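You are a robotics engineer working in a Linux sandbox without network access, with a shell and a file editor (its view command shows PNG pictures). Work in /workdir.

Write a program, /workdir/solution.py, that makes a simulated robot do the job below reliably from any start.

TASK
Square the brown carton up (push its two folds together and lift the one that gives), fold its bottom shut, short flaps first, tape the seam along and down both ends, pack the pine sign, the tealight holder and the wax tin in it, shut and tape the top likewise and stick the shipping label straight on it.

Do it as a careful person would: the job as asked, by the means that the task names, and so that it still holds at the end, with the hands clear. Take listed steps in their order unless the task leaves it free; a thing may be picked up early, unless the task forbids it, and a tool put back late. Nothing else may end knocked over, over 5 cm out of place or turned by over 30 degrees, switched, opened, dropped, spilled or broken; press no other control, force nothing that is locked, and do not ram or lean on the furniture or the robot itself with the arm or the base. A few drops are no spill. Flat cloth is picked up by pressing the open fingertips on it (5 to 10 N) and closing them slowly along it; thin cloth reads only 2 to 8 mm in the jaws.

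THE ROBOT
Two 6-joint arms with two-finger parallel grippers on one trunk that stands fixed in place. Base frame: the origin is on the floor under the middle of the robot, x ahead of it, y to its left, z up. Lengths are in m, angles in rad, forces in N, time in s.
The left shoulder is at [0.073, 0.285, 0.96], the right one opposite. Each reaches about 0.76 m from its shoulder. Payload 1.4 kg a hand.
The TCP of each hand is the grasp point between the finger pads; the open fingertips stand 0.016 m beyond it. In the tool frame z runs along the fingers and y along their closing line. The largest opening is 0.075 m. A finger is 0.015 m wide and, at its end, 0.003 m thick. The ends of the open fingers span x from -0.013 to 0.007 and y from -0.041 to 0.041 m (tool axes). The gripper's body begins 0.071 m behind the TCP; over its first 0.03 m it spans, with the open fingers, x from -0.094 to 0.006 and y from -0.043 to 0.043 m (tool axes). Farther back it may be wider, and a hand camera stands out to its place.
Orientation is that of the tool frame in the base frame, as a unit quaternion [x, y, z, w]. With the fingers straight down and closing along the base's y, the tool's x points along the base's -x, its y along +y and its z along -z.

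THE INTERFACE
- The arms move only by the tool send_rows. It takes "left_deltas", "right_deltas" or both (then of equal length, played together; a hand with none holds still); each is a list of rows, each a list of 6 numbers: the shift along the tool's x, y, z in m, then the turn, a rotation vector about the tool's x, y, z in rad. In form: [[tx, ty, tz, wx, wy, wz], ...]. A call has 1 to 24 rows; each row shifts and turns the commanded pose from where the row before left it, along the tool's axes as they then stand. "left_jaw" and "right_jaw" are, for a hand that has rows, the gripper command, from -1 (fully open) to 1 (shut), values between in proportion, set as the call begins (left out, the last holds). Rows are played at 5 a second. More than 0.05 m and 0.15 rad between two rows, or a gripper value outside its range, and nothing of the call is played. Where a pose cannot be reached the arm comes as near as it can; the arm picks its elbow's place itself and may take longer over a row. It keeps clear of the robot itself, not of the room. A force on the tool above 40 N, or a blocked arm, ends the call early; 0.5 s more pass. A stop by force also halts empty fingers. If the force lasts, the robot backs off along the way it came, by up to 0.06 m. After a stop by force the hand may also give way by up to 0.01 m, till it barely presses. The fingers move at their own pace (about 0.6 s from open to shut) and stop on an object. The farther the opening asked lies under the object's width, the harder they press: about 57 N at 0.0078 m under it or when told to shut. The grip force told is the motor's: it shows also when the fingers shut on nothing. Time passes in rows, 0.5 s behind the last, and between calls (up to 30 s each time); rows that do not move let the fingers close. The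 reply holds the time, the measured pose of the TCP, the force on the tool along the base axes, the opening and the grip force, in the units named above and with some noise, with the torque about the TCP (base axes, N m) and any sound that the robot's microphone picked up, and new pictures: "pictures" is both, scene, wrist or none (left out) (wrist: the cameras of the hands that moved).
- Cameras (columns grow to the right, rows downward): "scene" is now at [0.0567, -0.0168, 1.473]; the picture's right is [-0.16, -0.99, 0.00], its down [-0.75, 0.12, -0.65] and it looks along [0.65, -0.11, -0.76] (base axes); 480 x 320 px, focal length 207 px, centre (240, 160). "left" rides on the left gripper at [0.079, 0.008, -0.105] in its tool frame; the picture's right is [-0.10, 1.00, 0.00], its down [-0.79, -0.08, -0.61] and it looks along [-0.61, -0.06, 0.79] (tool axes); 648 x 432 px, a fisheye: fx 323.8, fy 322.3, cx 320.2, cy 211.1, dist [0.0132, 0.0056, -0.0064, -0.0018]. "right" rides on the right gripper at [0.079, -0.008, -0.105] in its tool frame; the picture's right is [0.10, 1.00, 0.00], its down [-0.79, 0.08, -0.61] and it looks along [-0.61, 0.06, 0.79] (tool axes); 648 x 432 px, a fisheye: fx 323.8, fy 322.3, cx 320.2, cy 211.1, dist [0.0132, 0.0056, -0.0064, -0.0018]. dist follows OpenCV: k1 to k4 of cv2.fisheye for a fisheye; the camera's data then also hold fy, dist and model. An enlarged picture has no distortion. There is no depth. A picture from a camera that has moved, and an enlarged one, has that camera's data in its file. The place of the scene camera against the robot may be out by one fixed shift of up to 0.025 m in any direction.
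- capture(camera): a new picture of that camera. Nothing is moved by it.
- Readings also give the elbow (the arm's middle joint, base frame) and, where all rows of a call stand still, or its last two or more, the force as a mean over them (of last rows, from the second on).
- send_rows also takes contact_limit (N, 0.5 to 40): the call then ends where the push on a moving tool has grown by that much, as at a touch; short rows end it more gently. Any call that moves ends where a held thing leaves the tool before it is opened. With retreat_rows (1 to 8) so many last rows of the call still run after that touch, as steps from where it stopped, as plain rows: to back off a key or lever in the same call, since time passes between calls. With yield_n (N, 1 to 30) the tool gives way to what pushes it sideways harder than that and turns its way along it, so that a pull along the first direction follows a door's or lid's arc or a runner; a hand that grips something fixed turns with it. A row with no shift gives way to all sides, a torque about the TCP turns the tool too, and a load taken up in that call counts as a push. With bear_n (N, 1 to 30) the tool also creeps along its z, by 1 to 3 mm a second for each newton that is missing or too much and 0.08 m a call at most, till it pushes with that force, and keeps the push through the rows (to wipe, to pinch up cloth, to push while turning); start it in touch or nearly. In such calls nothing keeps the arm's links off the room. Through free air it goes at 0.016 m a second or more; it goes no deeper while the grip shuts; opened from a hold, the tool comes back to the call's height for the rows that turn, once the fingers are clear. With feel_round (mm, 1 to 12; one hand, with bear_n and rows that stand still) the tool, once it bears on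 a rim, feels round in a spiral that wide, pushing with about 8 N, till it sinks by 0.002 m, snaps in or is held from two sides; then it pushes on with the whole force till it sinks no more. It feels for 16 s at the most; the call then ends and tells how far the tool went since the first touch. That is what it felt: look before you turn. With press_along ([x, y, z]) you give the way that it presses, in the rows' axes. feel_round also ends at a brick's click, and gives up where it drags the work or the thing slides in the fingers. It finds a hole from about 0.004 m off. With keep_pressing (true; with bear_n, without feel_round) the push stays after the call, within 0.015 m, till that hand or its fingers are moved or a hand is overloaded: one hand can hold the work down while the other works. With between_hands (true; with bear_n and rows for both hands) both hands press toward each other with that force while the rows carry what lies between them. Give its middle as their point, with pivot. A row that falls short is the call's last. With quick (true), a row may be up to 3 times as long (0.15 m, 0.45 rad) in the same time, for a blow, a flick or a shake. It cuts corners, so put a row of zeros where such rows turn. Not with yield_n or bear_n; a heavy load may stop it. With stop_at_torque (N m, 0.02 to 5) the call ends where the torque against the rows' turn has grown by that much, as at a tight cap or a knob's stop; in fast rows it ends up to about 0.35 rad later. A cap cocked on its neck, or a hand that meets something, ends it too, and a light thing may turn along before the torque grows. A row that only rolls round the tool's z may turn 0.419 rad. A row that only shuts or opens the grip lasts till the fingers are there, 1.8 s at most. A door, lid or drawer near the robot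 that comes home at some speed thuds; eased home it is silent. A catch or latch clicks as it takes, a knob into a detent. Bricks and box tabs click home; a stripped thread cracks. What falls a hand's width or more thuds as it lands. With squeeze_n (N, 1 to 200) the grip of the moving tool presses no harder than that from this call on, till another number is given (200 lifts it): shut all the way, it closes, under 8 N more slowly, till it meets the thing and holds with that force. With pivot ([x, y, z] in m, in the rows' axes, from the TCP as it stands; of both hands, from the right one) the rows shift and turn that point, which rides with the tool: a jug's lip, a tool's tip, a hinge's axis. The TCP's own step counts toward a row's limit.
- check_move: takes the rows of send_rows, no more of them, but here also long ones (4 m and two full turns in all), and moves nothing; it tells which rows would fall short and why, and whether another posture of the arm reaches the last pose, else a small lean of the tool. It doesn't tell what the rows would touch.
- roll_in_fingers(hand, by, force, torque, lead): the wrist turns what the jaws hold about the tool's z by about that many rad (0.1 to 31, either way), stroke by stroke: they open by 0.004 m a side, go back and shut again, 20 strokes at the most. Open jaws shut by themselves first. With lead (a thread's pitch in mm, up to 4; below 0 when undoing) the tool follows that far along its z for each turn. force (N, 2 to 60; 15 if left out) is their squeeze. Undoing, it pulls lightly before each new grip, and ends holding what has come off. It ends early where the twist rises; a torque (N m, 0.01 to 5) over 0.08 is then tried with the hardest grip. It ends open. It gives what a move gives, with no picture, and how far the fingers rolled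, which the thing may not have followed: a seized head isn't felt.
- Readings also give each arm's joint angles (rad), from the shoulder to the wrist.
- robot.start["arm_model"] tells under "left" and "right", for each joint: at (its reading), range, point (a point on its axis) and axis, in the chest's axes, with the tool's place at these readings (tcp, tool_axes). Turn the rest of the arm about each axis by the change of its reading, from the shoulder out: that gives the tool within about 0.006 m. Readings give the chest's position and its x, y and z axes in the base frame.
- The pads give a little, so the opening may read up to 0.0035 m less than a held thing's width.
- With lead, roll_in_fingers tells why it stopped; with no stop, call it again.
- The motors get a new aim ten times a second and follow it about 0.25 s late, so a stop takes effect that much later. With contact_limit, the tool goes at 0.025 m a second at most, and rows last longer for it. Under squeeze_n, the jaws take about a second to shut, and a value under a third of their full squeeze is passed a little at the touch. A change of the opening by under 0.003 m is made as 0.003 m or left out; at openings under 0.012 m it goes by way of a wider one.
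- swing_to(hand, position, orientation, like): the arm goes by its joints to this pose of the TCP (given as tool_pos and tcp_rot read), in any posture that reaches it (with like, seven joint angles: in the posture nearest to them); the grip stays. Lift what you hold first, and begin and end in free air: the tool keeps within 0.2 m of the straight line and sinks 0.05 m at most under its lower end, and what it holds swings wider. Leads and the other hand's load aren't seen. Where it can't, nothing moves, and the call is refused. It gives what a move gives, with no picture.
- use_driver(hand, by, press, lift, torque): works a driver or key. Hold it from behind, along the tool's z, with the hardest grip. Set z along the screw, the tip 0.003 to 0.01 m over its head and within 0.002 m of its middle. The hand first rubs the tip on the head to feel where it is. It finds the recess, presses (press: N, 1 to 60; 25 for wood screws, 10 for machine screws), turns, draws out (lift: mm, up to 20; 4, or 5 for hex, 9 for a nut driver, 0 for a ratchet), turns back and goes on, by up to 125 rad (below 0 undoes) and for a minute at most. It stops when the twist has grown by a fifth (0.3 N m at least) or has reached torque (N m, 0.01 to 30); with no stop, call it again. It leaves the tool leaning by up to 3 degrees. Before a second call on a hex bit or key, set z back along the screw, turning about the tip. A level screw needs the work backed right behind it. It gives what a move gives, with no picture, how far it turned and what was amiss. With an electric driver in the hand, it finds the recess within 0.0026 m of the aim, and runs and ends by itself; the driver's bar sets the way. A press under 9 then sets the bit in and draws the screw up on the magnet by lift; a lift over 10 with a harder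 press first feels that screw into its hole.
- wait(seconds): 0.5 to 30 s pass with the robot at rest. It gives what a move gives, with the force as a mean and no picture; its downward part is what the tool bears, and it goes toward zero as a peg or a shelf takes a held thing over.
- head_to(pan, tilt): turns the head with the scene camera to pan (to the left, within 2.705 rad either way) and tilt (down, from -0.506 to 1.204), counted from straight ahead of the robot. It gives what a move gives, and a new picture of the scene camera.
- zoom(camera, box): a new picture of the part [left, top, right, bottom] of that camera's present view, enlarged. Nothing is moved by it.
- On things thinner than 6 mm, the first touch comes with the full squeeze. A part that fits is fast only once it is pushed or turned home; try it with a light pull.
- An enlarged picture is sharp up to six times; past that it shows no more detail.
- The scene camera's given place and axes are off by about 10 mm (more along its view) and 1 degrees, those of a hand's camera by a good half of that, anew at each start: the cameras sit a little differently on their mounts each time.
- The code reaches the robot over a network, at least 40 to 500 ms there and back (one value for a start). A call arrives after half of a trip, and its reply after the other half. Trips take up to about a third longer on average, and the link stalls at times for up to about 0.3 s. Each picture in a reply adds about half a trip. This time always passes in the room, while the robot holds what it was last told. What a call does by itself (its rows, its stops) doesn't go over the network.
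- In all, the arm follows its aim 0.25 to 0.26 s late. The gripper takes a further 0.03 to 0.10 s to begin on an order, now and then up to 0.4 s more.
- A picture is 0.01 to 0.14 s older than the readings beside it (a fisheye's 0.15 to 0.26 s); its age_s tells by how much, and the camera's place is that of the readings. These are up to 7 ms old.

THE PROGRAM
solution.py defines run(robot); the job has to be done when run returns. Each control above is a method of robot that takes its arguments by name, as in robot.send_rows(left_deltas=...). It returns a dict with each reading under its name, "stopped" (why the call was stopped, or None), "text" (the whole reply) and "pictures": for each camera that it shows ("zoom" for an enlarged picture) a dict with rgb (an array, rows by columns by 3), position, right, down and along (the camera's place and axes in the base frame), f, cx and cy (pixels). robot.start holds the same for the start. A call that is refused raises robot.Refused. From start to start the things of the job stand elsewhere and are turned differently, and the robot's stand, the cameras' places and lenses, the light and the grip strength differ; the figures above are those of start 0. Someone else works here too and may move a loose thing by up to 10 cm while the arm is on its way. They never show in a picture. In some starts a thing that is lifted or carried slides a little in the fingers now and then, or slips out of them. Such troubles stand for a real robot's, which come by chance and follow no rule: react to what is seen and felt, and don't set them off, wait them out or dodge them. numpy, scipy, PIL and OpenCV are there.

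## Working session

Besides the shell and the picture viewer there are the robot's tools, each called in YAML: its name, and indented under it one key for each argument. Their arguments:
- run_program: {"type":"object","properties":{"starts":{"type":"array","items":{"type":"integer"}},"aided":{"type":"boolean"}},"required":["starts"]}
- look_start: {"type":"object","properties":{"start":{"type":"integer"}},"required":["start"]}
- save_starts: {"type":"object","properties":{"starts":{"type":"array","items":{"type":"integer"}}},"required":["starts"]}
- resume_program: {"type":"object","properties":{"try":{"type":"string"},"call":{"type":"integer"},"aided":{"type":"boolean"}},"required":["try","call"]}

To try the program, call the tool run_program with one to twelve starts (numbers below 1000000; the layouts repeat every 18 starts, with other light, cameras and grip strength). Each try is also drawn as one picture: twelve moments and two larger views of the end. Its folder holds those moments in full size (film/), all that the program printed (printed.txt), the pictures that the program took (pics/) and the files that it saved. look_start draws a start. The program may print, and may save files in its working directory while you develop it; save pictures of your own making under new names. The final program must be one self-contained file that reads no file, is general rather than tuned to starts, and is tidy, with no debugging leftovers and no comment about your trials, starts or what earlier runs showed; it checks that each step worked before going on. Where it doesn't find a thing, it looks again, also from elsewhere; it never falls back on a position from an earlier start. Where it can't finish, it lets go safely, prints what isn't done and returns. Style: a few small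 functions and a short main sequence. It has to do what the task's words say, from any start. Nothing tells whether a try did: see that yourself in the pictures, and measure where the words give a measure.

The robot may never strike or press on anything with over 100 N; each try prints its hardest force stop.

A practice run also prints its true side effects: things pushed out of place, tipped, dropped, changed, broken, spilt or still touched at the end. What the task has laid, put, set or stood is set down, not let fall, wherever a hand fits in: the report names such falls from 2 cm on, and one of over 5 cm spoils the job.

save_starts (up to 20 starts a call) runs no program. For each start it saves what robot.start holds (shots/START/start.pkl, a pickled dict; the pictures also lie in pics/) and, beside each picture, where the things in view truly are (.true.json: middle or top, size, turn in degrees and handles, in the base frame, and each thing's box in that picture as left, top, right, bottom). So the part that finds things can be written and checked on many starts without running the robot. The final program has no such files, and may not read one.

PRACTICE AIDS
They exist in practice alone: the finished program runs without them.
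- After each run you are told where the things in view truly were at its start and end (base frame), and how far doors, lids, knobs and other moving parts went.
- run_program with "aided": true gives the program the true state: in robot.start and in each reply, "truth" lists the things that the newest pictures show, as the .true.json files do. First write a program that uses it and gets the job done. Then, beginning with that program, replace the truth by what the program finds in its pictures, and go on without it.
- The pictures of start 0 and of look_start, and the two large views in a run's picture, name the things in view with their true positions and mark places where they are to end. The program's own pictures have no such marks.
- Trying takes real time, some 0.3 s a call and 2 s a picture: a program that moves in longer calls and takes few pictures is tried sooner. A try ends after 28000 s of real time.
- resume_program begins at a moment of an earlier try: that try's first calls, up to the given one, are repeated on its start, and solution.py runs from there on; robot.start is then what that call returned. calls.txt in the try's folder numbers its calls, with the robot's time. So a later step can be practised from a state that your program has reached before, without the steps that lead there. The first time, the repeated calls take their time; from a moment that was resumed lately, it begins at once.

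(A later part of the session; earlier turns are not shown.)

```bash
cd /workdir; cat src/g_flaps.py src/h_tape.py dev/aid.py dev/m1.py dev/b.sh dev/o.py; cat dev/lay.py | head -30; ls
```

```text
# ---------------------------------------------------------------- the flaps

TAPING_YAW = -27


def on_flap(box, flap, angle, reach, out=0.0):
    """A point on a flap's outer face with the flap folded in by angle, the way to its free edge, and its normal."""
    inward = (box.across, -box.across, -box.along, box.along)[flap]
    hinge = (LONG_HINGE * UP - HALF_WIDTH * inward) if flap in (NEAR, FAR) else (SHORT_HINGE * UP - HALF_LENGTH * inward)
    edgeward, normal = cos(angle) * UP + sin(angle) * inward, sin(angle) * UP - cos(angle) * inward
    return box.middle + hinge - CARD / 2 * inward + reach * edgeward + (0.002 + out) * normal, edgeward, normal


def fold_short_flaps(arms, eyes):
    """Bend both short flaps right down into the carton, so that they stay down when let go."""
    def finger(hand, box, angle, force=0.0, out=0.0):
        point, _, normal = on_flap(box, LEFT_END if hand == 'left' else RIGHT_END, angle, np.interp(angle, [90, 150], [0.055, 0.045]), out)
        axes = leaning(hand, box, np.interp(angle, [0, 90, 135, 150, 180], [40, 50, 58, 64, 89]), np.interp(angle, [0, 120], [70, 82]))
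        return Pose(point + 0.005 * box.across, axes, -force * normal, np.array([np.interp(angle, [0, 90], [0, 0.005]), 0, 0.016]))

    def hands(box, *how):
        return {hand: finger(hand, box, *how) for hand in SIDE}

    for _ in range(3):
        box = eyes.carton()
        if min(box.flaps[LEFT_END], box.flaps[RIGHT_END]) > 88:
            return
        start = max(0, min(box.flaps[LEFT_END], box.flaps[RIGHT_END], 70) - 10)
        box = approach(arms, eyes.carton, lambda box: hands(box, start, 0, 0.03), opening=0)
        arms.move(step=0.01, **in_step(*(hands(box, a, min(3, a / 15)) for a in np.linspace(start, 150, 11))))
        for hand in SIDE:
            arms.move(step=0.01, rest=2, **{hand: [finger(hand, box, a, 4) for a in (165, 178)]})
            arms.move(step=0.012, **{hand: [finger(hand, box, a, 3) for a in (165, 150)]})
        arms.move(step=0.015, **in_step(*(hands(box, a) for a in (135, 120, 105, 90, 75)), hands(box, 45, 0, 0.035)))
        eyes.foresee(flaps=(0, 0, 97, 97))
    raise Trouble('the short flaps do not stay down')


def on_seam(hand, box, along, across, force=0.0, height=0.0, toward=90):
    point = box.top + along * box.along + across * box.across + height * UP
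    return Pose(point, leaning(hand, box, 45, toward), -force * UP, np.array([0.003, 0, 0.016]))


def fold_long_flaps(arms, eyes):
    """Fold the near flap while the right hand steadies the carton by the far one, then that; the right hand keeps both shut."""
    def finger(hand, box, angle, force=0.0, out=0.0, reach=0.062, height=0.0):
        point, _, normal = on_flap(box, NEAR if hand == 'left' else FAR, angle, reach, out + 0.004 * cos(angle) ** 2)
        along, toward = (np.interp(angle, [30, 75], [0, 0.02]), 45 + angle / 4) if hand == 'left' else (-0.04, 85)
        return Pose(point + along * box.along + height * UP, leaning(hand, box, 42, toward), -force * normal, np.array([0, 0, 0.016]))

    def pinch(box, angle, force=ZERO):
        point = on_flap(box, FAR, angle, 0.058, -0.002)[0] - 0.045 * box.along
        return Pose(point, turn(box.along, -angle) @ leaning('right', box, 42, 90), force, ZERO)

    def fold(hand, flap, stages):
        for angle, force in stages:
            steady = dict(right=pinch(box, 25, -4 * UP - force * cos(angle) * box.across)) if hand == 'left' else {}
            arms.move(step=0.008, rest=1, **{hand: finger(hand, box, angle, force)}, **steady)
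            arms.trim(hand, on_flap(box, flap, angle, 0)[1])

    box = approach(arms, eyes.carton, lambda box: dict(left=finger('left', box, 0, 0, 0.025, height=0.04), right=pinch(box, box.flaps[FAR]).back(0.055)),
                   opening={'left': 0, 'right': 0.05})
    arms.move(step=0.012, rest=1, left=finger('left', box, 0, 0, 0.02), right=pinch(box, box.flaps[FAR]))
    arms.grip(right=0)
    expect(0.0005 < arms.gap('right') < 0.008, 'the far flap is not between the fingers')
    arms.move(step=0.008, right=[pinch(box, angle, -5 * UP) for angle in (15, 30, 45)])
    arms.move(step=0.008, rest=1, left=finger('left', box, 0), right=pinch(box, 25, -4 * UP))
    arms.trim('left', UP, box.along)
    fold('left', NEAR, ((15, 5), (30, 8), (45, 7), (60, 6), (75, 5), (90, 8)))
    arms.move(step=0.01, right=[pinch(box, 55, -2 * UP), pinch(box, 40)])
    arms.move(rest=2, opening=0.045, right=pinch(box, 35))
    arms.move(step=0.015, right=pinch(box, 30).back(0.06))
    arms.move(step=0.015, opening=0, right=[finger('right', box, 25, 0, 0.02, 0.085), finger('right', box, 25, 0, 0.012)])
    fold('right', FAR, ((45, 2), (60, 3), (75, 4), (90, 8)))
    arms.move(step=0.008, rest=1, left=on_seam('left', box, 0.025, -0.018, 10, toward=68), right=on_seam('right', box, -0.04, 0.012, 10))
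    arms.move(step=0.008, rest=2, opening=0.04, right=on_seam('right', box, -0.06, 0, 12))
    arms.move(step=0.008, right=on_seam('right', box, -0.075, 0, 16))
    arms.withdraw('left', by=0.08)
    eyes.foresee(flaps=(90, 90, 90, 90))
    expect(min(eyes.carton().flaps[:2]) > 80, 'the long flaps are not shut')


# ---------------------------------------------------------------- the tape gun

CARRY_HOLD = handle_hold(1, 75, 0.215)
WORK_HOLD = handle_hold(-1, 75, 0.195)


def pick_gun(arms, eyes, hold):
    arms.arm['left'].take()
    gun = approach(arms, eyes.gun, lambda gun: dict(left=hold.pose(gun).back(0.07)), opening=0.06)
    arms.move(step=0.015, rest=1, left=hold.pose(gun))
    arms.grip(left=0)
    expect(0.012 < arms.gap('left') < 0.035, 'the handle is not between the fingers')
    arms.arm['left'].take(*hold.load())
    arms.things.pop('gun')
    arms.move(step=0.012, left=hold.pose(gun).moved(0.03 * UP))
    return gun


def put_gun(arms, eyes, hold, gun):
    arms.travel(left=hold.pose(gun).moved(0.03 * UP))
    arms.move(step=0.006, rest=1, left=hold.pose(gun).moved(-0.004 * UP))
    arms.arm['left'].take()
    arms.move(left=hold.pose(gun))
    arms.grip(left=0.06)
    arms.move(step=0.02, left=hold.pose(gun).back(0.08))
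    eyes.foresee_gun(gun)


def gun_stand(arms):
    """Where the gun waits between jobs: across the free end of its board, so that both holds reach it."""
    board, feeder = arms.things['black board'], arms.things['feeder']

    def lying(yaw, ahead, aside):
        return lying_gun([*(board.middle + board.axes @ [ahead, aside, 0])[:2], yaw])

    def room(*place):
        gun = lying(*place)
        poses = [hold.pose(gun).back(by) for hold in (CARRY_HOLD, WORK_HOLD) for by in (0, 0.08)]
        body = gun.roller + GUN_BALLS[:, :3] @ gun.axes.T
        return min(0.022, arms.room(['gun', 'black board'], 0.06, left=poses), (feeder.gap(body) - GUN_BALLS[:, 3]).min() - 0.004)

    return lying(*best(room, (-80, -90, -70, -100), (-0.085, -0.065, -0.045), (0.09, 0.065, 0.04, 0.01)))


def roller_at(box, hold, along, height, lean, push=0.0, press=0.0):
    """The gun upright in the seam's plane, its handle leaning toward the left end."""
    nose, way = -cos(lean) * UP - sin(lean) * box.along, cos(lean) * box.along - sin(lean) * UP
    gun = Gun(box.top + along * box.along + height * UP, np.column_stack([nose, -way, np.cross(way, nose)]))
    return hold.pose(gun, push * box.along - press * UP)


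def sight_gun(arms, eyes, hold):
    """Measure how the gun really sits in the hand."""
    tcp, axes = arms.reading('left')
    gun = eyes.held_gun(hold.gun(tcp, axes))
    hold = Hold(axes.T @ (gun.roller - tcp), axes.T @ gun.axes)
    arms.arm['left'].take(*hold.load())
    return hold


def tack(arms, box, hold):
    """A short strip across the middle of the seam keeps the flaps shut while the right hand makes way."""
    arms.move(step=0.012, rest=2, left=roller_at(box, hold, 0, 0.028, 25))
    arms.trim('left')
    arms.move(step=0.005, rest=1, left=[roller_at(box, hold, 0, 0.008, 25), roller_at(box, hold, 0, ROLLER, 25, 0, 6)])
    arms.move(step=0.01, rest=1, left=roller_at(box, hold, 0.06, ROLLER, 25, 0, 6))
    arms.move(step=0.012, left=[roller_at(box, hold, s, z, 25) for s, z in ((0.06, ROLLER), (0.06, 0.08), (0.08, 0.12))])


def steady(box, force=0.0, height=0.0):
    """The right fingertips on the far flap, the hand leaning out of the gun's way."""
    outward = box.axes @ [sin(40), -cos(40), 0]
    axes = frame(-sin(55) * outward - cos(55) * UP, UP)
    return Pose(box.top - 0.04 * box.along + 0.055 * box.across + height * UP, axes, -force * UP, np.array([-0.011, 0, 0.015]))


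def run_strip(arms, box, hold):
    """One strip up the right end, along the seam and down the left end, cut off on the blade."""
    end, tail = HALF_LENGTH + CARD, 0.058

    def at(*how):
        return roller_at(box, hold, *how)

    arms.move(step=0.025, rest=1, left=[at(-0.145, 0.05, 8), at(-0.145, -tail, 6)])
    arms.trim('left')
    arms.move(step=0.005, rest=2, left=[at(-end - ROLLER, -tail, 6), at(-end - ROLLER, -tail, 6, 3)])
    arms.move(step=0.007, left=[at(-end - ROLLER * cos(a), ROLLER * sin(a), 8 + a / 8, 3 * cos(a), 5 * sin(a)) for a in (0, 30, 60, 90)])
    for along, lean in ((-0.04, 30), (0.03, 40), (0.09, 50)):
        arms.move(step=0.01, left=at(along, ROLLER, lean, 0, 6))
        arms.trim('left', box.across)
    arms.trim('left', box.along)
    arms.move(step=0.005, left=[at(end + ROLLER * sin(a), ROLLER * cos(a), 50 + a / 7, 2 * cos(a), 4 * cos(a) + 2 * sin(a)) for a in (0, 30, 60, 90)])
    arms.move(step=0.006, rest=1, left=[at(end + ROLLER, -0.015, 63, 0, 2), at(end + ROLLER, -0.03, 63, -3, 2)])
    arms.trim('left', UP, box.across)
    arms.move(step=0.006, rest=1, left=at(end + ROLLER, -tail, 63, -3, 2))
    arms.move(step=0.008, left=at(end + ROLLER, -tail, 28, -3))
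    arms.move(step=0.012, left=[at(0.16, -0.03, 25), at(0.17, 0.06, 20)])


def tape_seam(arms, eyes, stand):
    pick_gun(arms, eyes, WORK_HOLD)
    arms.move(left=arms.aim('left').moved(0.08 * UP))
    box = eyes.carton()
    arms.travel(left=roller_at(box, WORK_HOLD, 0.03, 0.05, 25))
    hold = sight_gun(arms, eyes, WORK_HOLD)
    tack(arms, box, hold)
    arms.withdraw('right')
    box = eyes.carton()
    expect(min(box.flaps[:2]) > 80, 'the tack does not hold')
    arms.travel(right=steady(box, 0, 0.03), opening=0)
    arms.move(step=0.008, rest=1, right=[steady(box), steady(box, 14)])
    arms.move(rest=2, left=roller_at(box, hold, -0.06, 0.05, 15))
    hold = sight_gun(arms, eyes, hold)
    run_strip(arms, box, hold)
    arms.withdraw('right')
    put_gun(arms, eyes, hold, stand)


# ======== development only: truth-backed eyes, logging ========
import pickle, os
np.set_printoptions(precision=3, suppress=True, linewidth=160)
def carton_fit(th):
    def model(x):
        K=Rot.from_rotvec(x[3:6]).as_matrix(); H,L,W=K.T; a=x[6]; d=-np.cos(a)*L+np.sin(a)*W; n=np.sin(a)*L+np.cos(a)*W; o=x[:3]
        side={'front':(o-0.075*d-0.00175*W,L,0.051),'back':(o+0.075*d+0.00175*W,-L,0.051),'left':(o+0.105*L+0.00175*n,d,0.047),'right':(o-0.105*L-0.00175*n,-d,0.047)}
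        r=[]
        for k,(p,ax,h) in side.items():
            t=th.get('brown carton %s wall'%k)
            if t: r+=[*(p-t['centre']),*(0.1*(H+t['axis'])),0.1*(a-np.radians(180-t['now'] if k=='back' else t['now']))]
            for e,sg in (('bottom',1),('top',-1)):
                t=th.get('brown carton %s %s flap'%(k,e))
                if t: r+=[*(p-sg*h*H-t['pivot']),*(0.1*(sg*ax-t['axis']))]
        return r+[1e-5*(a-np.pi/2)]*7
    top=None
    for b in (0,1.57,-1.57,3.0):
        s=least_squares(model,[0.4,0,0.82,0,b,0,1.4])
        if top is None or s.cost<top.cost: top=s
        if top.cost<2e-5: break
    x=top.x
    return x[:3],Rot.from_rotvec(x[3:6]).as_matrix(),np.degrees(x[6])
def true_carton(th,old):
    o,K,a=carton_fit(th); yaw=yaw_of(K[:,1])-90; H=yawed(yaw).T@K[:,0]
    pitch=np.degrees(np.arctan2(-H[2],H[0])); turns=int(round(pitch/90))%4
    foot=on_table(o+(0.075*cos(a)*K[:,1] if turns==0 else 0))
    names={1:('front bottom','back bottom','left bottom','right bottom'),3:('back top','front top','left top','right top')}.get(turns)
    flaps=tuple(th.get('brown carton %s flap'%n,{'now':old.flaps[i]})['now'] for i,n in enumerate(names)) if names else (0,0,0,0)
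    box=Carton(foot,yaw,turns,a,flaps)
    return box,(wrap(pitch,90),np.degrees(np.arcsin(K[2,1])),o[2]-box.middle[2])
def true_gun(t,G0):
    c=np.array(t['centre']); d=np.array(t['handles'][0])-c
    def f(w):
        G=Rot.from_rotvec(w).as_matrix()@G0; n=G[:,0]
        return [*((G@[-0.0935,-0.017,0]-d)/0.0005),(np.degrees(np.arccos(np.clip(G[2,2],-1,1)))-t['tilt'])/0.3,*(0.02*w),wrap(yaw_of(n)-t['yaw'])/0.5]
    G=yawed(t['yaw']) if t['tilt']<3 else Rot.from_rotvec(least_squares(f,np.zeros(3)).x).as_matrix()@G0
    return Gun(c+G@[0.1415,-0.0505,0],G)
def true_block(t):
    lo,hi=t['foot_top_z']; return Block(np.array([*t['centre'][:2],(lo+hi)/2]),yawed(t['yaw']),np.array([*t['size'][:2],hi-lo])/2)
LAST={}
def overlay(v,name,*shapes):
    im=(v.picture['rgb']*(0.65+0.35*v.open)[...,None]).astype(np.uint8)
    for s in shapes:
        for u in v.project(Sketch(s,v.eye,0.005).points): cv2.circle(im,tuple(int(k) for k in np.round(u)),0,(0,255,255),-1)
    cv2.putText(im,'%d %s'%(CALLS[0],name),(4,14),0,0.5,(255,255,0),1); cv2.imwrite('o_%04d.jpg'%CALLS[0],im[...,::-1])
def show_box(b): return '%d (%.3f %.3f) y%.0f a%.0f%s'%(b.turns,*b.foot[:2],b.yaw,b.skew,np.round(b.flaps).astype(int) if b.turns%2 else '')
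class DevEyes(Eyes):
    said=None
    def look(s,*a,**k):
        s.view=v=Eyes.look(s,*a,**k); import sys; pic=dict(v.picture); pic['rgb']=cv2.imencode('.png',pic['rgb'])[1]
        with open('data.pkl','ab') as f:
            pickle.dump(dict(tag=sys._getframe(1).f_code.co_name,call=CALLS[0],pic=pic,truth=LAST.get('truth'),mount=s.mount.copy(),box=s.box and tuple(s.box),hidden=s.hidden(k.get('with_load',True)),
                whole=None if s.whole.picture is getattr(s,'kept',None) else s.whole.picture,pose={h:s.arms.reading(h) for h in SIDE},things={k:tuple(t) for k,t in s.things.items()}),f)
        s.kept=s.whole.picture; return v
    def th(s): return {t['name']:t for t in LAST.get('truth') or []}
    def shows_carton(s,view,box):
        ok=Eyes.shows_carton(s,view,box); q=view.quality((box.faces(),NOTHING),'card'); overlay(view,show_box(box)+' q%.2f %.2f %.2f'%q,(box.faces(),NOTHING)); text='BOX '+show_box(box); th=s.th()
        if sum('wall' in n or 'flap' in n for n in th)>=4:
            t,off=true_carton(th,box); e=1000*(box.foot-t.foot)[:2]
            if t.turns!=box.turns or np.abs(e).max()>6 or abs(t.yaw-box.yaw)>2.5 or abs(t.skew-box.skew)>2.5 or np.abs(np.subtract(t.flaps,box.flaps)).max()>6: text+=' TRUE '+show_box(t)
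            if max(abs(off[0]),abs(off[1]))>2.5: text+=' OFF %.0f %.0f'%off[:2]
        else: text+=' ?'
        if not ok or q[1]<0.13: text+=' Q %.2f %.2f %.2f'%q
        if not ok or s.said is None or s.said.turns!=box.turns or norm(s.said.foot-box.foot)>0.004 or np.abs(carton_numbers(s.said)-carton_numbers(box)).max()>2.5 or 'TRUE' in text: log(s.arms,text)
        s.said=box; return ok
    def fingertip_offset(s):
        o=Eyes.fingertip_offset(s); overlay(s.view,'tips'); log(s.arms,'tips %s'%np.round(1000*o[:2])); return o
    def gun(s):
        try: g=Eyes.gun(s)
        except Trouble: overlay(s.view,'no gun'); raise
        overlay(s.view,'gun q%.2f %.2f %.2f'%s.view.quality(gun_shape(g),'red'),gun_shape(g)); t=s.th().get('red tape gun')
        if t and norm(g.roller-true_gun(t,g.axes).roller)>0.007: log(s.arms,'gun err %s tilt %s'%(np.round(1000*(g.roller-true_gun(t,g.axes).roller)),t['tilt']))
        return g
    def held_gun(s,guess):
        try: g=Eyes.held_gun(s,guess)
        except Trouble: overlay(s.view,'no held gun',gun_shape(guess)); raise
        overlay(s.view,'held q%.2f %.2f %.2f'%s.view.quality(gun_shape(g),'red'),gun_shape(g)); t=s.th().get('red tape gun')
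        log(s.arms,'held gun off %s %s true %s'%(np.round(1000*(g.roller-guess.roller)),np.degrees(Rot.from_matrix(g.axes@guess.axes.T).as_rotvec()).round(),np.round(1000*(true_gun(t,g.axes).roller-guess.roller)) if t else '?'))
        return g
def log(arms,text): print('%4.0f #%d %s'%(arms.reply['time'],CALLS[0],text))
CALLS=[0]
class Counted:
    def __init__(s,r): s._r=r; s.start=r.start; s.Refused=r.Refused
    def __getattr__(s,n):
        def call(**k):
            CALLS[0]+=1; r=getattr(s._r,n)(**k); LAST['truth']=r.get('truth')
            extra=[l for l in r.get('text','').split('\n') if l and not l.startswith(('time','left','right','chest','head','stops so far','stopped in','picture','zoom','truth'))]
            extra+=[l.replace('out of reach, approached as far as the arm can:','') for l in r.get('text','').split('\n') if 'out of reach' in l]
            if extra and n=='send_rows': print('     #%d'%CALLS[0],' | '.join(extra)[:150])
            return r
        return call
def traced(name):
    f=globals()[name]
    def g(arms,*a,**k):
        log(arms,'> '+name); save(); return f(arms,*a,**k)
    g.__name__=name; globals()[name]=g
for n in 'lay_out loosen push_folds press_over slide tip fold_short_flaps fold_long_flaps pick_gun put_gun tape_seam tack run_strip'.split(): traced(n)
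TRACE=set(); SHOW='wrist'; FORCES=False; SPLIT=0
def fmt(v): return '('+' '.join('%d'%round(k) for k in v)+')'
_move=Arms.move
def move(s,*a,**k):
    import sys; fr=sys._getframe(1); name=fr.f_code.co_name
    n=min([len(k[h]) if isinstance(k[h],list) else 1 for h in SIDE if h in k])
    if name in TRACE and SPLIT and n>SPLIT:
        for i in range(0,n,SPLIT): traced_move(s,name,*a,**{**k,'rest':k.get('rest',0) if i+SPLIT>=n else 0,**{h:k[h][i:i+SPLIT] for h in SIDE if h in k}})
    else: traced_move(s,name,*a,**k)
def traced_move(s,name,*a,**k):
    _move(s,*a,**k)
    if name in TRACE:
        hands=[h for h in SIDE if h in k]; text=' '.join('%s%s%s'%(h[0].upper(),fmt(1000*s.lag(h)),'F'+fmt(s.reply[h+'_force']) if FORCES else '') for h in hands); th={}
        for h in (hands if SHOW=='wrist' else ['zoom'] if SHOW=='zoom' else []):
            if h=='zoom': v=EYE[0].look(np.mean([s.aim(h).point for h in hands],0),0.16); im=v.picture['rgb'].copy()
            else: r=s.robot.capture(camera=h); im=cv2.resize(r['pictures'][h]['rgb'][80:293,160:480],(480,320),interpolation=cv2.INTER_CUBIC)
            th.update({t['name']:t for t in LAST['truth'] or []})
            cv2.putText(im,'%d %s %s'%(CALLS[0],name,h),(4,14),0,0.5,(255,255,0),1); cv2.imwrite('o_%04d.jpg'%CALLS[0],im[...,::-1])
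        if sum('wall' in n or 'flap' in n for n in th)>=2:
            t,off=true_carton(th,EYE[0].box); text+=' T '+show_box(t)+(' OFF %.0f %.0f %.3f'%off if max(abs(off[0]),abs(off[1]),500*abs(off[2]))>2.5 else '')
            if t.turns==0: text+=''.join(' %s%.0f'%(''.join(w[0] for w in n.split()[2:4]),v['now']) for n,v in th.items() if 'flap' in n and abs(v['now'])>1)
        log(s,' .%s %s'%(name[:5],text))
Arms.move=move; EYE=[]
_route=Arms.route
def route(s,hand,goal,other,ignore):
    q=_route(s,hand,goal,other,ignore); b=s.arm[hand].balls(q); g=np.minimum(s.clearance(b,ignore),apart(b,other))
    if g.min()<min(0.012,g[0]-0.004,g[-1]-0.004): print('     #%d ROUTE'%CALLS[0],hand,np.round(1000*g[::2]).astype(int))
    return q
Arms.route=route
_row=Arm.row
def row(s,aim):
    q,m=joints(s.name,[aim])
    if m[0]<-0.03 and CALLS[0]!=getattr(s,'warned',None): s.warned=CALLS[0]; print('     #%d REACH'%CALLS[0],s.name,aim.point,q[0].round(1),m.round(2))
    return _row(s,aim)
Arm.row=row

def save(name=None):
    e=EYE[0]; a=e.arms
    st=dict(e={k:(tuple(v) if isinstance(v,tuple) else v) for k,v in e.__dict__.items() if k in('mount','box','site','table_edge','lying_gun','may_have_turns')},whole=e.whole.picture,
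        things={k:tuple(t) for k,t in a.things.items()},arm={h:{k:(tuple(v) if k=='aim' else v) for k,v in a.arm[h].__dict__.items()} for h in SIDE},calls=CALLS[0],time=a.reply['time'],
        more={k:tuple(v) for k,v in MORE.items()})
    pickle.dump(st,open('s_%d.pkl'%CALLS[0],'wb'))
    if name: log(a,'saved '+name)
MORE={}
def restore(run):
    import glob; p=np.array(EYE[0].arms.reading('left')[0])
    st=min((pickle.load(open(f,'rb')) for f in glob.glob('/workdir/runs/%s_*/s_*.pkl'%run)),key=lambda st:abs(st.get('time',0)-EYE[0].arms.reply['time'])+norm(st['arm']['left']['aim'][0]-p)); e=EYE[0]; a=e.arms; e.__dict__.update(st['e']); e.box=Carton(*e.box); e.lying_gun=Gun(*e.lying_gun); e.whole=View(st['whole'],e.mount)
    a.things.update({k:Block(*t) for k,t in st['things'].items()}); CALLS[0]=st['calls']; MORE.update({k:Gun(*v) for k,v in st['more'].items()})
    if abs(st['time']-a.reply['time'])>0.6: print('RESTORE MISMATCH',st['time'],a.reply['time'])
    for h in SIDE: a.arm[h].__dict__.update(st['arm'][h]); a.arm[h].aim=Pose(*a.arm[h].aim)
def run(robot):
    import traceback
    robot=Counted(robot); arms=Arms(robot)
    EYE.append(EYES(robot,arms))
    try: main(arms,EYE[0])
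    except Trouble as e: log(arms,'TROUBLE %s'%e)
    except Exception: print(traceback.format_exc()[-700:])
    robot.head_to(pan=2.5,tilt=-0.4)
EYES=DevEyes
TRACE={'tip'}; SHOW='zoom'; FORCES=False
def main(arms,eyes):
    arms.park(); eyes.survey(); eyes.site=choose_site(arms,eyes.box); MORE['home']=eyes.gun(); MORE['stand']=stand=gun_stand(arms)
    print('site',eyes.site[:2],'stand',stand.roller[:2],round(yaw_of(stand.axes[:,0])),'edge %.3f'%eyes.table_edge,'flat',flat_place(arms,eyes,eyes.box).foot[:2])
    pick_gun(arms,eyes,CARRY_HOLD); put_gun(arms,eyes,CARRY_HOLD,stand); arms.park('left'); eyes.gun(); save('a')
    square_up(arms,eyes); save('b')
    turn_to(arms,eyes,BOTTOM_UP); save('c')
cd /workdir; cat src/[a-c]*.py $(ls src/d_*.py 2>/dev/null) src/[e-y]*.py dev/aid.py dev/$1.py | sed 's/  # DEV /; /' > solution.py; python3 -m py_compile solution.py
import sys,glob,cv2,numpy as np,os
# o.py run-prefix|last start lo hi [cols scale]
a=sys.argv[1:]; runs=sorted(glob.glob('/workdir/runs/*_start%s'%a[0]),key=lambda r:int(os.path.basename(r).split('_')[0])); r=runs[-1]
fs=[f for f in sorted(glob.glob(r+'/o_*.jpg')) if int(a[1])<=int(f[-8:-4])<=int(a[2])]; cols=int(a[3]) if len(a)>3 else 4; sc=float(a[4]) if len(a)>4 else 0.75
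ims=[cv2.resize(cv2.imread(f),None,fx=sc,fy=sc,interpolation=cv2.INTER_AREA) for f in fs]; ims+=[ims[0]*0]*(-len(ims)%cols)
cv2.imwrite('/workdir/pics/a.png',np.vstack([np.hstack(ims[i:i+cols]) for i in range(0,len(ims),cols)])); print(r,len(fs))
import json,numpy as np
for i in range(18):
    th={}
    for c in ('scene','left','right'):
        for t in json.load(open(f'shots/{i}/pics/000_{c}.true.json'))['things']: th.setdefault(t['name'],t)
    t=th['brown carton inside']; a=np.radians(t['yaw']+90); f=np.array([np.cos(a),np.sin(a)]); s=np.array([-f[1],f[0]])
    c=np.array(t['top'][:2])+0.045*f
    g=lambda n:(np.round(th[n]['centre'][:2],2).tolist(),int(th[n]['yaw'])) if n in th else None
    print(i,'c',c.round(2),int(t['yaw']+90),'Ay %.2f Cy %.2f'%((c+.105*s)[1],(c-.255*s)[1]),'blk',g('black work board'),'gun',g('red tape gun'),'lab',g('shipping label'),'red',g('red work board'))
__pycache__
dev
pics
runs
shots
solution.py
src
start0
tab.py
```

```bash
cd /workdir; ls dev; ls runs | tr '\n' ' ' | head -c 2500; echo; cat dev/m2.py; for i in 1 2 3 4 5 6 7 8; do echo "== e$i"; head -c 900 dev/e$i.py 2>/dev/null; done
```

```text
aid.py
b.sh
col.py
e1.py
e10.py
e11.py
e12.py
e13.py
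e14.py
e15.py
e16.py
e17.py
e18.py
e19.py
e2.py
e20.py
e21.py
e22.py
e23.py
e24.py
e25.py
e26.py
e27.py
e28.py
e29.py
e3.py
e30.py
e31.py
e4.py
e5.py
e6.py
e7.py
e8.py
e9.py
fitj.py
kin.py
last.sh
lay.py
lib0.py
lib1.py
lib2.py
lib3.py
m1.py
m2.py
mk.sh
mont.py
mounts.pkl
o.py
ortho.py
p.sh
r1.py
s1.py
s2.py
s3.py
t1.py
t2.py
t3.py
tp.py
v1.py
v2.py
v3.py
v4.py
vis.py
vt.py
002_start1 003_start1 004_start1 005_start1 006_start1 007_start1 008_start1 009_start0 010_start0 011_start10 012_start3 013_start10 014_start1 015_start10 016_start1 017_start1 018_start4 019_start1 020_start1 021_start1 022_start1 023_start1 024_start1 025_start1 026_start1 027_start1 028_start1 029_start1 030_start1 031_start1 032_start1 033_start1 034_start1 035_start1 036_start1 037_start1 038_start1 039_start1 040_start1 041_start1 042_start1 043_start1 044_start1 045_start1 046_start1 047_start1 048_start1 049_start1 050_start1 051_start1 052_start1 053_start1 054_start1 055_start1 056_start1 057_start1 058_start1 059_start1 060_start10 060_start14 060_start15 060_start16 061_start1 062_start1 063_start1 064_start0 064_start11 064_start14 064_start17 064_start3 064_start4 065_start0 066_start0 066_start14 067_start1 067_start14 068_start14 069_start1 069_start14 070_start1 070_start14 071_start1 071_start14 071_start4 072_start6 073_start1 073_start14 073_start4 074_start1 075_start1 076_start1 077_start1 077_start14 077_start4 078_start4 079_start4 080_start4 081_start4 082_start4 083_start11 083_start4 
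TRACE={'tip'}; SHOW='zoom'; FORCES=True; SPLIT=2
def main(arms,eyes):
    restore('079'); tip(arms,eyes,eyes.site); eyes.carton()
== e1
def run(robot):
    g=Rig(robot)
    p=np.array([0.3,0.3,0.95])
    g.go(left=(p,DOWN)); g.show('left')
    for i in range(3):
        g.go(left=(p,DOWN)); g.show('left','still')
    for d in ([0.05,0,0],[0,0.05,0],[0,0,-0.05],[0.004,0,0],[0,0,0.004]):
        for k in range(2):
            g.go(left=(p+d,DOWN)); g.show('left','out')
            g.go(left=(p,DOWN)); g.show('left','back')
    for P in (([0.49,0.25,0.90],DOWN),([0.54,0.24,0.88],rot([0,1,0],-10)@DOWN),([0.52,0.17,0.87],rot([0,0,1],70)@rot([0,1,0],-20)@DOWN),([0.50,0.27,0.92],DOWN),([0.53,0.33,0.89],rot([0,0,1],-80)@DOWN),([0.36,0.25,0.88],DOWN)):
        P=(np.array(P[0]),P[1]); print(P[0],joints('left',*P))
        if joints('left',*P)[1]<0: continue
        r=g.go(left=P,pictures='wrist',rest=2); g.show('left')
        zoom(robot,'left',r['pictures']['left'],[0.565,0.24,0.78],60)
        zoom(robot,'left',r['pictures']['l== e2
import pickle
def run(robot):
    g=Rig(robot); log=[]
    robot.head_to(pan=0.0,tilt=1.0)
    g.go(right=([0.25,-0.45,0.95],DOWN))
    # hand views: tool y towards the camera, tool x towards the camera
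    for p,R,j in (([0.40,-0.08,0.98],frame([0.0,-1,0],[-0.8,0,-0.6]),-1),([0.40,-0.08,0.98],frame([0,-1,0],[0.6,0,-0.8]),-1),([0.40,-0.08,0.98],frame([0,-1,0],[0.6,0,-0.8]),1),([0.40,-0.08,0.98],frame([0.0,-1,0],[-0.8,0,-0.6]),1)):
        print(joints('left',np.array(p),R))
        if joints('left',np.array(p),R)[1]<0: continue
        r=g.go(left=(p,R),jaw=j,rest=4,pictures='both'); g.show('left')
        zoom(robot,'scene',r['pictures']['scene'],g.pose('left')[0]-0.07*R[:,2],55)
    g.go(left=([0.3,0.3,0.95],DOWN))
    rng=np.random.default_rng(0)
    for i in range(60):
        w={}
        for h in SIDE:
            while True:
                p=np.array([rng.uniform(0.28,0.5),SIDE[h== e3
def run(robot):
    g=Rig(robot)
    pic=robot.head_to(pan=0.0,tilt=1.0)['pictures']['scene']
    def look(tag=''):
        r=zoom(robot,'scene',pic,[0.40,-0.03,0.82],80)
        th={t['name']:t for t in r['truth']}; tell(r,tag)
        return th['brown carton inside']
    Z=0.741; up=np.array([0,0,1.])
    g.swing('right',*tip([0.38,-0.2,0.88],DOWN))
    g.swing('left',*tip([0.40,0.17,0.88],DOWN))
    tl,tr=25,38
    t=look(); Y=rot([0,0,1],t['yaw']+90); s=Y[:,1]; c=np.array([*t['top'][:2],Z])+Y[:,0]*0.045
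    A=c+0.105*s; C=c-0.255*s
    RL=Y@rot([1,0,0],-tl)@DOWN; RR=Y@rot([1,0,0],tr)@DOWN
    L=lambda d,z=0: tip(A+d*s+z*up,RL)
    Q=lambda d,z=0: tip(C-d*s+z*up,RR)
    g.go(left=L(0.012,0.04),right=Q(0.01,0.04),jaw=1,rest=4)
    g.go(left=(*L(0.012),-3*up),right=(*Q(0.01),-3*up),step=0.008,rest=2)
    g.go(left=(*L(0.003),-6*s-4*up),right=(*Q(0.003),7*s-2*up),step=0.005,rest=1)
    o== e4
def run(robot):
    g=Rig(robot)
    def view(h,p,R,pts,half=40):
        print(joints(h,np.array(p),R))
        r=g.go(**{h:(p,R)},rest=3,pictures='wrist'); g.show(h)
        for q in pts: zoom(robot,h,r['pictures'][h],q,half)
    R=rot([0,1,0],-35)@DOWN
    g.swing('left',[0.34,0.15,0.9],R)
    g.swing('right',[0.34,-0.21,0.9],R)
    view('left',[0.32,0.15,0.80],R,[[0.305,0.15,0.745],[0.38,0.15,0.745]])
    view('left',[0.32,0.17,0.80],R,[[0.305,0.15,0.745],[0.38,0.15,0.745]])
    view('left',[0.32,-0.02,0.80],R,[[0.305,0.0,0.745],[0.305,-0.06,0.745]])
    g.go(left=([0.34,0.15,0.9],R))
    view('right',[0.32,-0.21,0.80],R,[[0.305,-0.21,0.745],[0.38,-0.21,0.745]])
    view('right',[0.32,-0.26,0.80],R,[[0.305,-0.21,0.745],[0.38,-0.21,0.745]])
    view('right',[0.38,-0.22,0.79],rot([0,0,1],70)@rot([0,1,0],-10)@DOWN,[[0.38,-0.21,0.745],[0.43,-0.21,0.745]])
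== e5
def run(robot):
    g=Rig(robot)
    pic=robot.head_to(pan=0.1,tilt=1.0)['pictures']['scene']
    def look(tag=None):
        r=zoom(robot,'scene',pic,[0.40,0.08,0.78],70)
        th={t['name']:t for t in r['truth']}
        if tag is not None: tell(r,tag)
        a=[th[n]['now'] for n in ('brown carton left wall','brown carton right wall') if n in th]
        return th['brown carton inside'],(a[0] if a else 180-th['brown carton back wall']['now'])
    Z=0.741; up=np.array([0,0,1.])
    g.swing('right',*tip([0.38,-0.1,0.88],DOWN))
    g.swing('left',*tip([0.40,0.25,0.88],DOWN))
    HOME=0.255
    for mode,tl,tr in [('load',12,12),('load',20,12),('load',20,25),('load',20,35),('load',12,35),('load',25,45),('load',25,0),('load',5,5),('roll',20,25),('roll',20,12),('lift',20,35),('lift',20,45)]:
        t,_=look(); Y=rot([0,0,1],t['yaw']+90); s=Y[:,1]; c=np.array([*t['top'][:2],Z])+Y[:,0]*0.0== e6
def run(robot):
    g=Rig(robot)
    pic=robot.head_to(pan=0.0,tilt=1.0)['pictures']['scene']
    def look(tag=None):
        r=zoom(robot,'scene',pic,[0.40,0.0,0.80],80)
        th={t['name']:t for t in r['truth']}
        if tag is not None: tell(r,tag)
        return th['brown carton inside']
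    Z=0.741; up=np.array([0,0,1.])
    g.swing('right',*tip([0.40,-0.22,0.88],DOWN))
    t=look('start'); Y=rot([0,0,1],t['yaw']+90); f,s=Y[:,0],Y[:,1]; c=np.array([*t['top'][:2],Z])+f*0.045
    A=c+0.105*s; C=c-0.255*s
    RL=Y@rot([0,1,0],-25)@rot([0,0,1],-90)@DOWN
    E=A-0.07*s-0.1255*f
    L=lambda d,z=0: tip(E+d*f+z*up,RL)
    g.swing('left',*L(-0.015,0.08))
    RR=Y@rot([1,0,0],30)@DOWN
    Q=lambda d,z=0: tip(C-d*s+z*up,RR)
    g.go(left=L(-0.015,0.03),right=Q(0.012,0.04),jaw=1,rest=3)
    g.go(left=(*L(-0.015),-2*up),right=(*Q(0.012),-2*up),step=0.01,rest=2)
    g.go(left=L(-0.015,0.006)== e7
def run(robot):
    g=Rig(robot)
    pic=robot.head_to(pan=0.1,tilt=1.0)['pictures']['scene']
    def look(tag=None):
        r=zoom(robot,'scene',pic,[0.40,0.08,0.78],70)
        th={t['name']:t for t in r['truth']}
        if tag is not None: tell(r,tag)
        a=[th[n]['now'] for n in ('brown carton left wall','brown carton right wall') if n in th]
        return th['brown carton inside'],(a[0] if a else 180-th['brown carton back wall']['now'])
    Z=0.741; up=np.array([0,0,1.])
    HOME=0.255
    for tl,tr in [(20,5),(12,12),(20,20),(5,40),(25,35)]:
        g.swing('right',*tip([0.38,-0.1,0.85],DOWN))
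        g.swing('left',*tip([0.40,0.25,0.85],DOWN))
        t,_=look(); Y=rot([0,0,1],t['yaw']+90); s=Y[:,1]; c=np.array([*t['top'][:2],Z])+Y[:,0]*0.045
        A=c+0.105*s; C=c-0.255*s
        RL=Y@rot([1,0,0],-tl)@DOWN; RR=Y@rot([1,0,0],tr)@DOWN
        L=lambda d,z=0: tip(A+d*s+z*up== e8
def look_pose(eye,target,xhint):
    al=unit(np.array(target)-eye); x=np.array(xhint,float); dn=unit(-(x-al*(x@al))); 
    C=np.column_stack([np.cross(dn,al),dn,al])
    K=np.column_stack([[-0.10,1,0],[-0.79,-0.08,-0.61],[-0.61,-0.06,0.79]]); u,_,v=np.linalg.svd(K); K=u@v
    R=C@K.T; return np.array(eye)-R@[0.079,0.008,-0.105],R
def run(robot):
    g=Rig(robot)
    for eye,tg,pts in [([0.47,0.23,0.99],[0.56,0.23,0.79],[([0.56,0.23,0.81],55),([0.44,0.26,0.81],110)]),
                   ([0.47,0.08,0.93],[0.56,0.22,0.79],[([0.56,0.22,0.79],70)]),
                   ([0.50,0.33,0.98],[0.57,0.24,0.79],[([0.56,0.24,0.79],55)]),
                   ([0.33,0.25,0.99],[0.40,0.25,0.79],[([0.38,0.25,0.79],100)])]:
        d=np.array(tg)-eye
        best=max((joints('left',*look_pose(np.array(eye),tg,[np.cos(a),np.sin(a),0]))[1]-0*abs(a),a) for a in np.radians(range(0,360,15)) if look_pose(np.array
```

```bash
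cd /workdir; tail -c 1100 dev/e5.py; echo; tail -c 900 dev/e7.py; for r in runs/01[1-7]_*; do echo "== $r"; head -c 500 $r/printed.txt; done
```

```text
     g.go(left=(*L(0.012+max(sh,0)),-2*up),right=(*Q(0.012+max(-sh,0)),-2*up),step=0.012,rest=1)
        A=A+sh*s; C=C+sh*s
        g.go(left=(*L(0.003),-3*s-2*up),right=(*Q(0.003),3*s-2*up),step=0.008,rest=1)
        out=[]; h0=0 if mode!='lift' else 0.02
        seq=[(10,h0,0),(18,h0,0),(18,0.02,0),(18,0.04,0),(24,0.04,0),(24,0.06,0)]
        if mode=='roll': seq=[(10,0,0),(18,0,0),(18,0.02,8),(18,0.04,16),(24,0.04,16),(24,0.06,24)]
        for F,z,r in seq:
            g.go(left=(*L(0.003),-F*s-(2+F*z/0.36)*up),right=(*Q(0.003-z*z/0.72,z,r),F*s+(F*z/0.36)*up),step=0.006,rest=2)
            a=look()[1]
            out.append((F,z,round(-g.last['left_force'][1]),round(g.last['right_force'][1]),a))
            if a>8 or max(np.linalg.norm(g.pose(h)[0]-g.aim[h][0]) for h in SIDE)>0.04: break
        print(mode,tl,tr,out,[np.round((g.pose(h)[0]-g.aim[h][0])*1000).astype(int).tolist() for h in SIDE])
        g.go(left=(*L(0.003),-2*s-2*up),right=(*Q(0.003,z,r),2*s),step=0.01)
        g.go(left=L(0.012),right=Q(0.012,0.005),step=0.01)
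        g.go(left=L(0.012,0.04),right=Q(0.012,0.04))

03),3*s-1*up),step=0.008,rest=1)
        g.go(left=(*L(0.003),-10*s-1*up),right=(*Q(0.003,0.015),10*s),step=0.008,rest=1)
        for k in range(3):
            d=RR.T@up*0.0008
            try:
                g.last=robot.send_rows(left_deltas=[[0]*6]*12,right_deltas=[[*map(float,d),0,0,0]]*12,bear_n=30,between_hands=True)
            except robot.Refused as e:
                print('REF',e); break
            print(tl,tr,k,g.last['time'],g.last['left_force'],g.last['right_force'],g.last['left_tool_pos'],g.last['right_tool_pos'],g.last['stopped'],[l for l in g.last['text'].split('\n') if not l.startswith(('time','left_','right_','chest','head','left joints','right joints'))],look()[1])
            if g.last['stopped'] or look()[1]>8: break
        for h,d in(('right',-1),('left',1)):
            p,R=g.pose(h); g.swing(h,p+d*0.015*s,R)
        g.go(left=L(0.02,0.06),right=Q(0.02,0.06))
== runs/011_start10
(5, 45) [0.4078 0.1373] [(2, 782), (6, 782), (8, 783), (10, 784), (14, 787), (16, 789), (21, 798)] [17.8]
(20, 45) [0.4088 0.1401] [(4, 779), (6, 782), (10, 782), (5, 800)] [17.2]
(5, 35) [0.4069 0.1276] [(4, 779), (7, 780), (10, 782), (13, 784), (17, 786), (20, 788), (24, 794)] [17.1]
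(20, 35) [0.407  0.1254] [(6, 782), (9, 784), (11, 788), (15, 791), (17, 796)] [20.5]
(20, 55) [0.409 0.12 ] [(0, 796)] [3.4]
(30, 40) [0.408  0.0996] [(1, 784), (2, 789)] [3.4]
(15, 40) [0.4089 0.0724] [(3, 785),== runs/012_start3
   TRUE  in[0.348, 0.069, 0.818] y-96 lw=2.0 lbf=0.0 bw=178.0 ltf=0.0 fbf=0.0 btf=0.0 bbf=0.0 ftf=0.0
[(6, 781), (9, 783), (11, 783), (15, 783), (17, 784), (20, 785), (24, 786), (26, 787)]
   TRUE  in[0.35, 0.075, 0.827] y-95 lw=2.0 lbf=0.0 bw=178.0 ltf=0.0 fbf=0.0 bbf=0.0 ftf=0.0 btf=0.0
 l t 25.0 pos [0.398 0.179 0.752] err [-4  0 -3] [-0.2  0.4 -0.2] F [3 4 5] gap 0.0
 r t 25.0 pos [ 0.366 -0.192  0.798] err [  1 -16 -11] [-4.   0.  -0.5] F [ 0 -9 -5] gap 0.0
   TRUE 25 in[0.352, 0.077, 0.83]== runs/013_start10
load 12 12 [(10, 0, -10, -11, 2.0), (18, 0, -17, -19, 2.0), (18, 0.02, -17, -16, 2.0), (18, 0.04, -16, -16, 2.0), (24, 0.04, -22, -23, 2.0), (24, 0.06, -21, -23, 2.0)] [[-5, -12, -2], [14, 11, 14]]
load 20 12 [(10, 0, -10, -10, 2.0), (18, 0, -17, -18, 2.0), (18, 0.02, -18, -17, 2.0), (18, 0.04, -18, -17, 2.0), (24, 0.04, -22, -22, 2.0), (24, 0.06, -24, -24, 2.0)] [[-6, -11, -2], [19, 14, 18]]
load 20 25 [(10, 0, -9, -10, 2.0), (18, 0, -16, -17, 2.0), (18, 0.02, -17, -17, 2.0), (18, 0.04, -16, -1== runs/014_start1
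   TRUE start in[0.385, 0.045, 0.818] y-90 rbf=-0.0 rw=2.0 bbf=0.0 bw=178.0 lbf=0.0 btf=0.0 fbf=0.0 lw=2.0 ltf=0.0
(array([-1.063 ,  0.6117,  2.1008,  0.2061,  0.3782,  0.5507]), np.float64(0.9532265007915743))
 l t 7.8 pos [0.275 0.044 0.759] err [-8  2  4] [0.2 1.5 0. ] F [-3 -1 11] gap 0.0
 r t 7.8 pos [ 0.422 -0.229  0.756] err [-5  1  1] [0.3 0.6 0.3] F [0 0 5] gap 0.0
 l t 8.9 pos [0.276 0.044 0.76 ] err [-7  1 -1] [0.1 1.4 0. ] F [-2  1  0] gap 0.0
 l t 11.1 pos [0.302 0.042 0.763] err [-== runs/015_start10
20 5 0 13.3 [8.7, 23.5, 1.0] [-9.4, -25.2, 1.8] [0.4053, 0.2472, 0.7557] [0.3676, -0.0948, 0.7776] None [] 2.0
20 5 1 16.7 [4.6, 27.9, 1.5] [-10.3, -32.0, 2.7] [0.4059, 0.2396, 0.7563] [0.3657, -0.0952, 0.7767] None [] 2.0
20 5 2 19.8 [-0.4, 1.2, -1.6] [2.8, 2.0, -0.5] [0.405, 0.2462, 0.7565] [0.3626, -0.102, 0.7784] stopped in row 11 (left hand): the arm was blocked (hand on something outside); the commanded pose is now the measured one ['stops so far: 1', 'stopped in row 11 (left hand): the ar== runs/016_start1
   TRUE start in[0.385, 0.045, 0.818] y-90 rbf=-0.0 rw=2.0 bbf=0.0 bw=178.0 lbf=0.0 btf=0.0 fbf=0.0 lw=2.0 ltf=0.0
 l t 12.9 pos [0.301 0.082 0.761] err [-3 -1  1] [-0.2  0.7 -0.2] F [-4  3 15] gap 0.0
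   TRUE pinned in[0.39, 0.045, 0.819] y-92 lbf=0.0 fbf=-0.1 rw=2.0 bw=178.0 rbf=-0.0 lw=2.0 bbf=0.0 btf=0.0 ltf=0.0 ftf=0.0
 r t 14.4 pos [ 0.42  -0.216  0.757] err [-7  2  2] [1.2 1.4 0.1] F [ 4 -8  1] gap 0.0
 r t 16.3 pos [ 0.424 -0.213  0.777] err [-8  3 -7] [1.1 1.9 0. ] F [ 0 -6 -5] gap 0.0
== runs/017_start1
(np.float64(0.7350946617092928), np.float64(4.4505895925855405)) [0.5239 0.2287 0.8699]
Traceback (most recent call last):
  File "solution.py", line 129, in run
    best=max((joints('left',*look_pose(np.array(eye),tg,[np.cos(a),np.sin(a),0]))[1]-0*abs(a),a) for a in np.radians(rang
```

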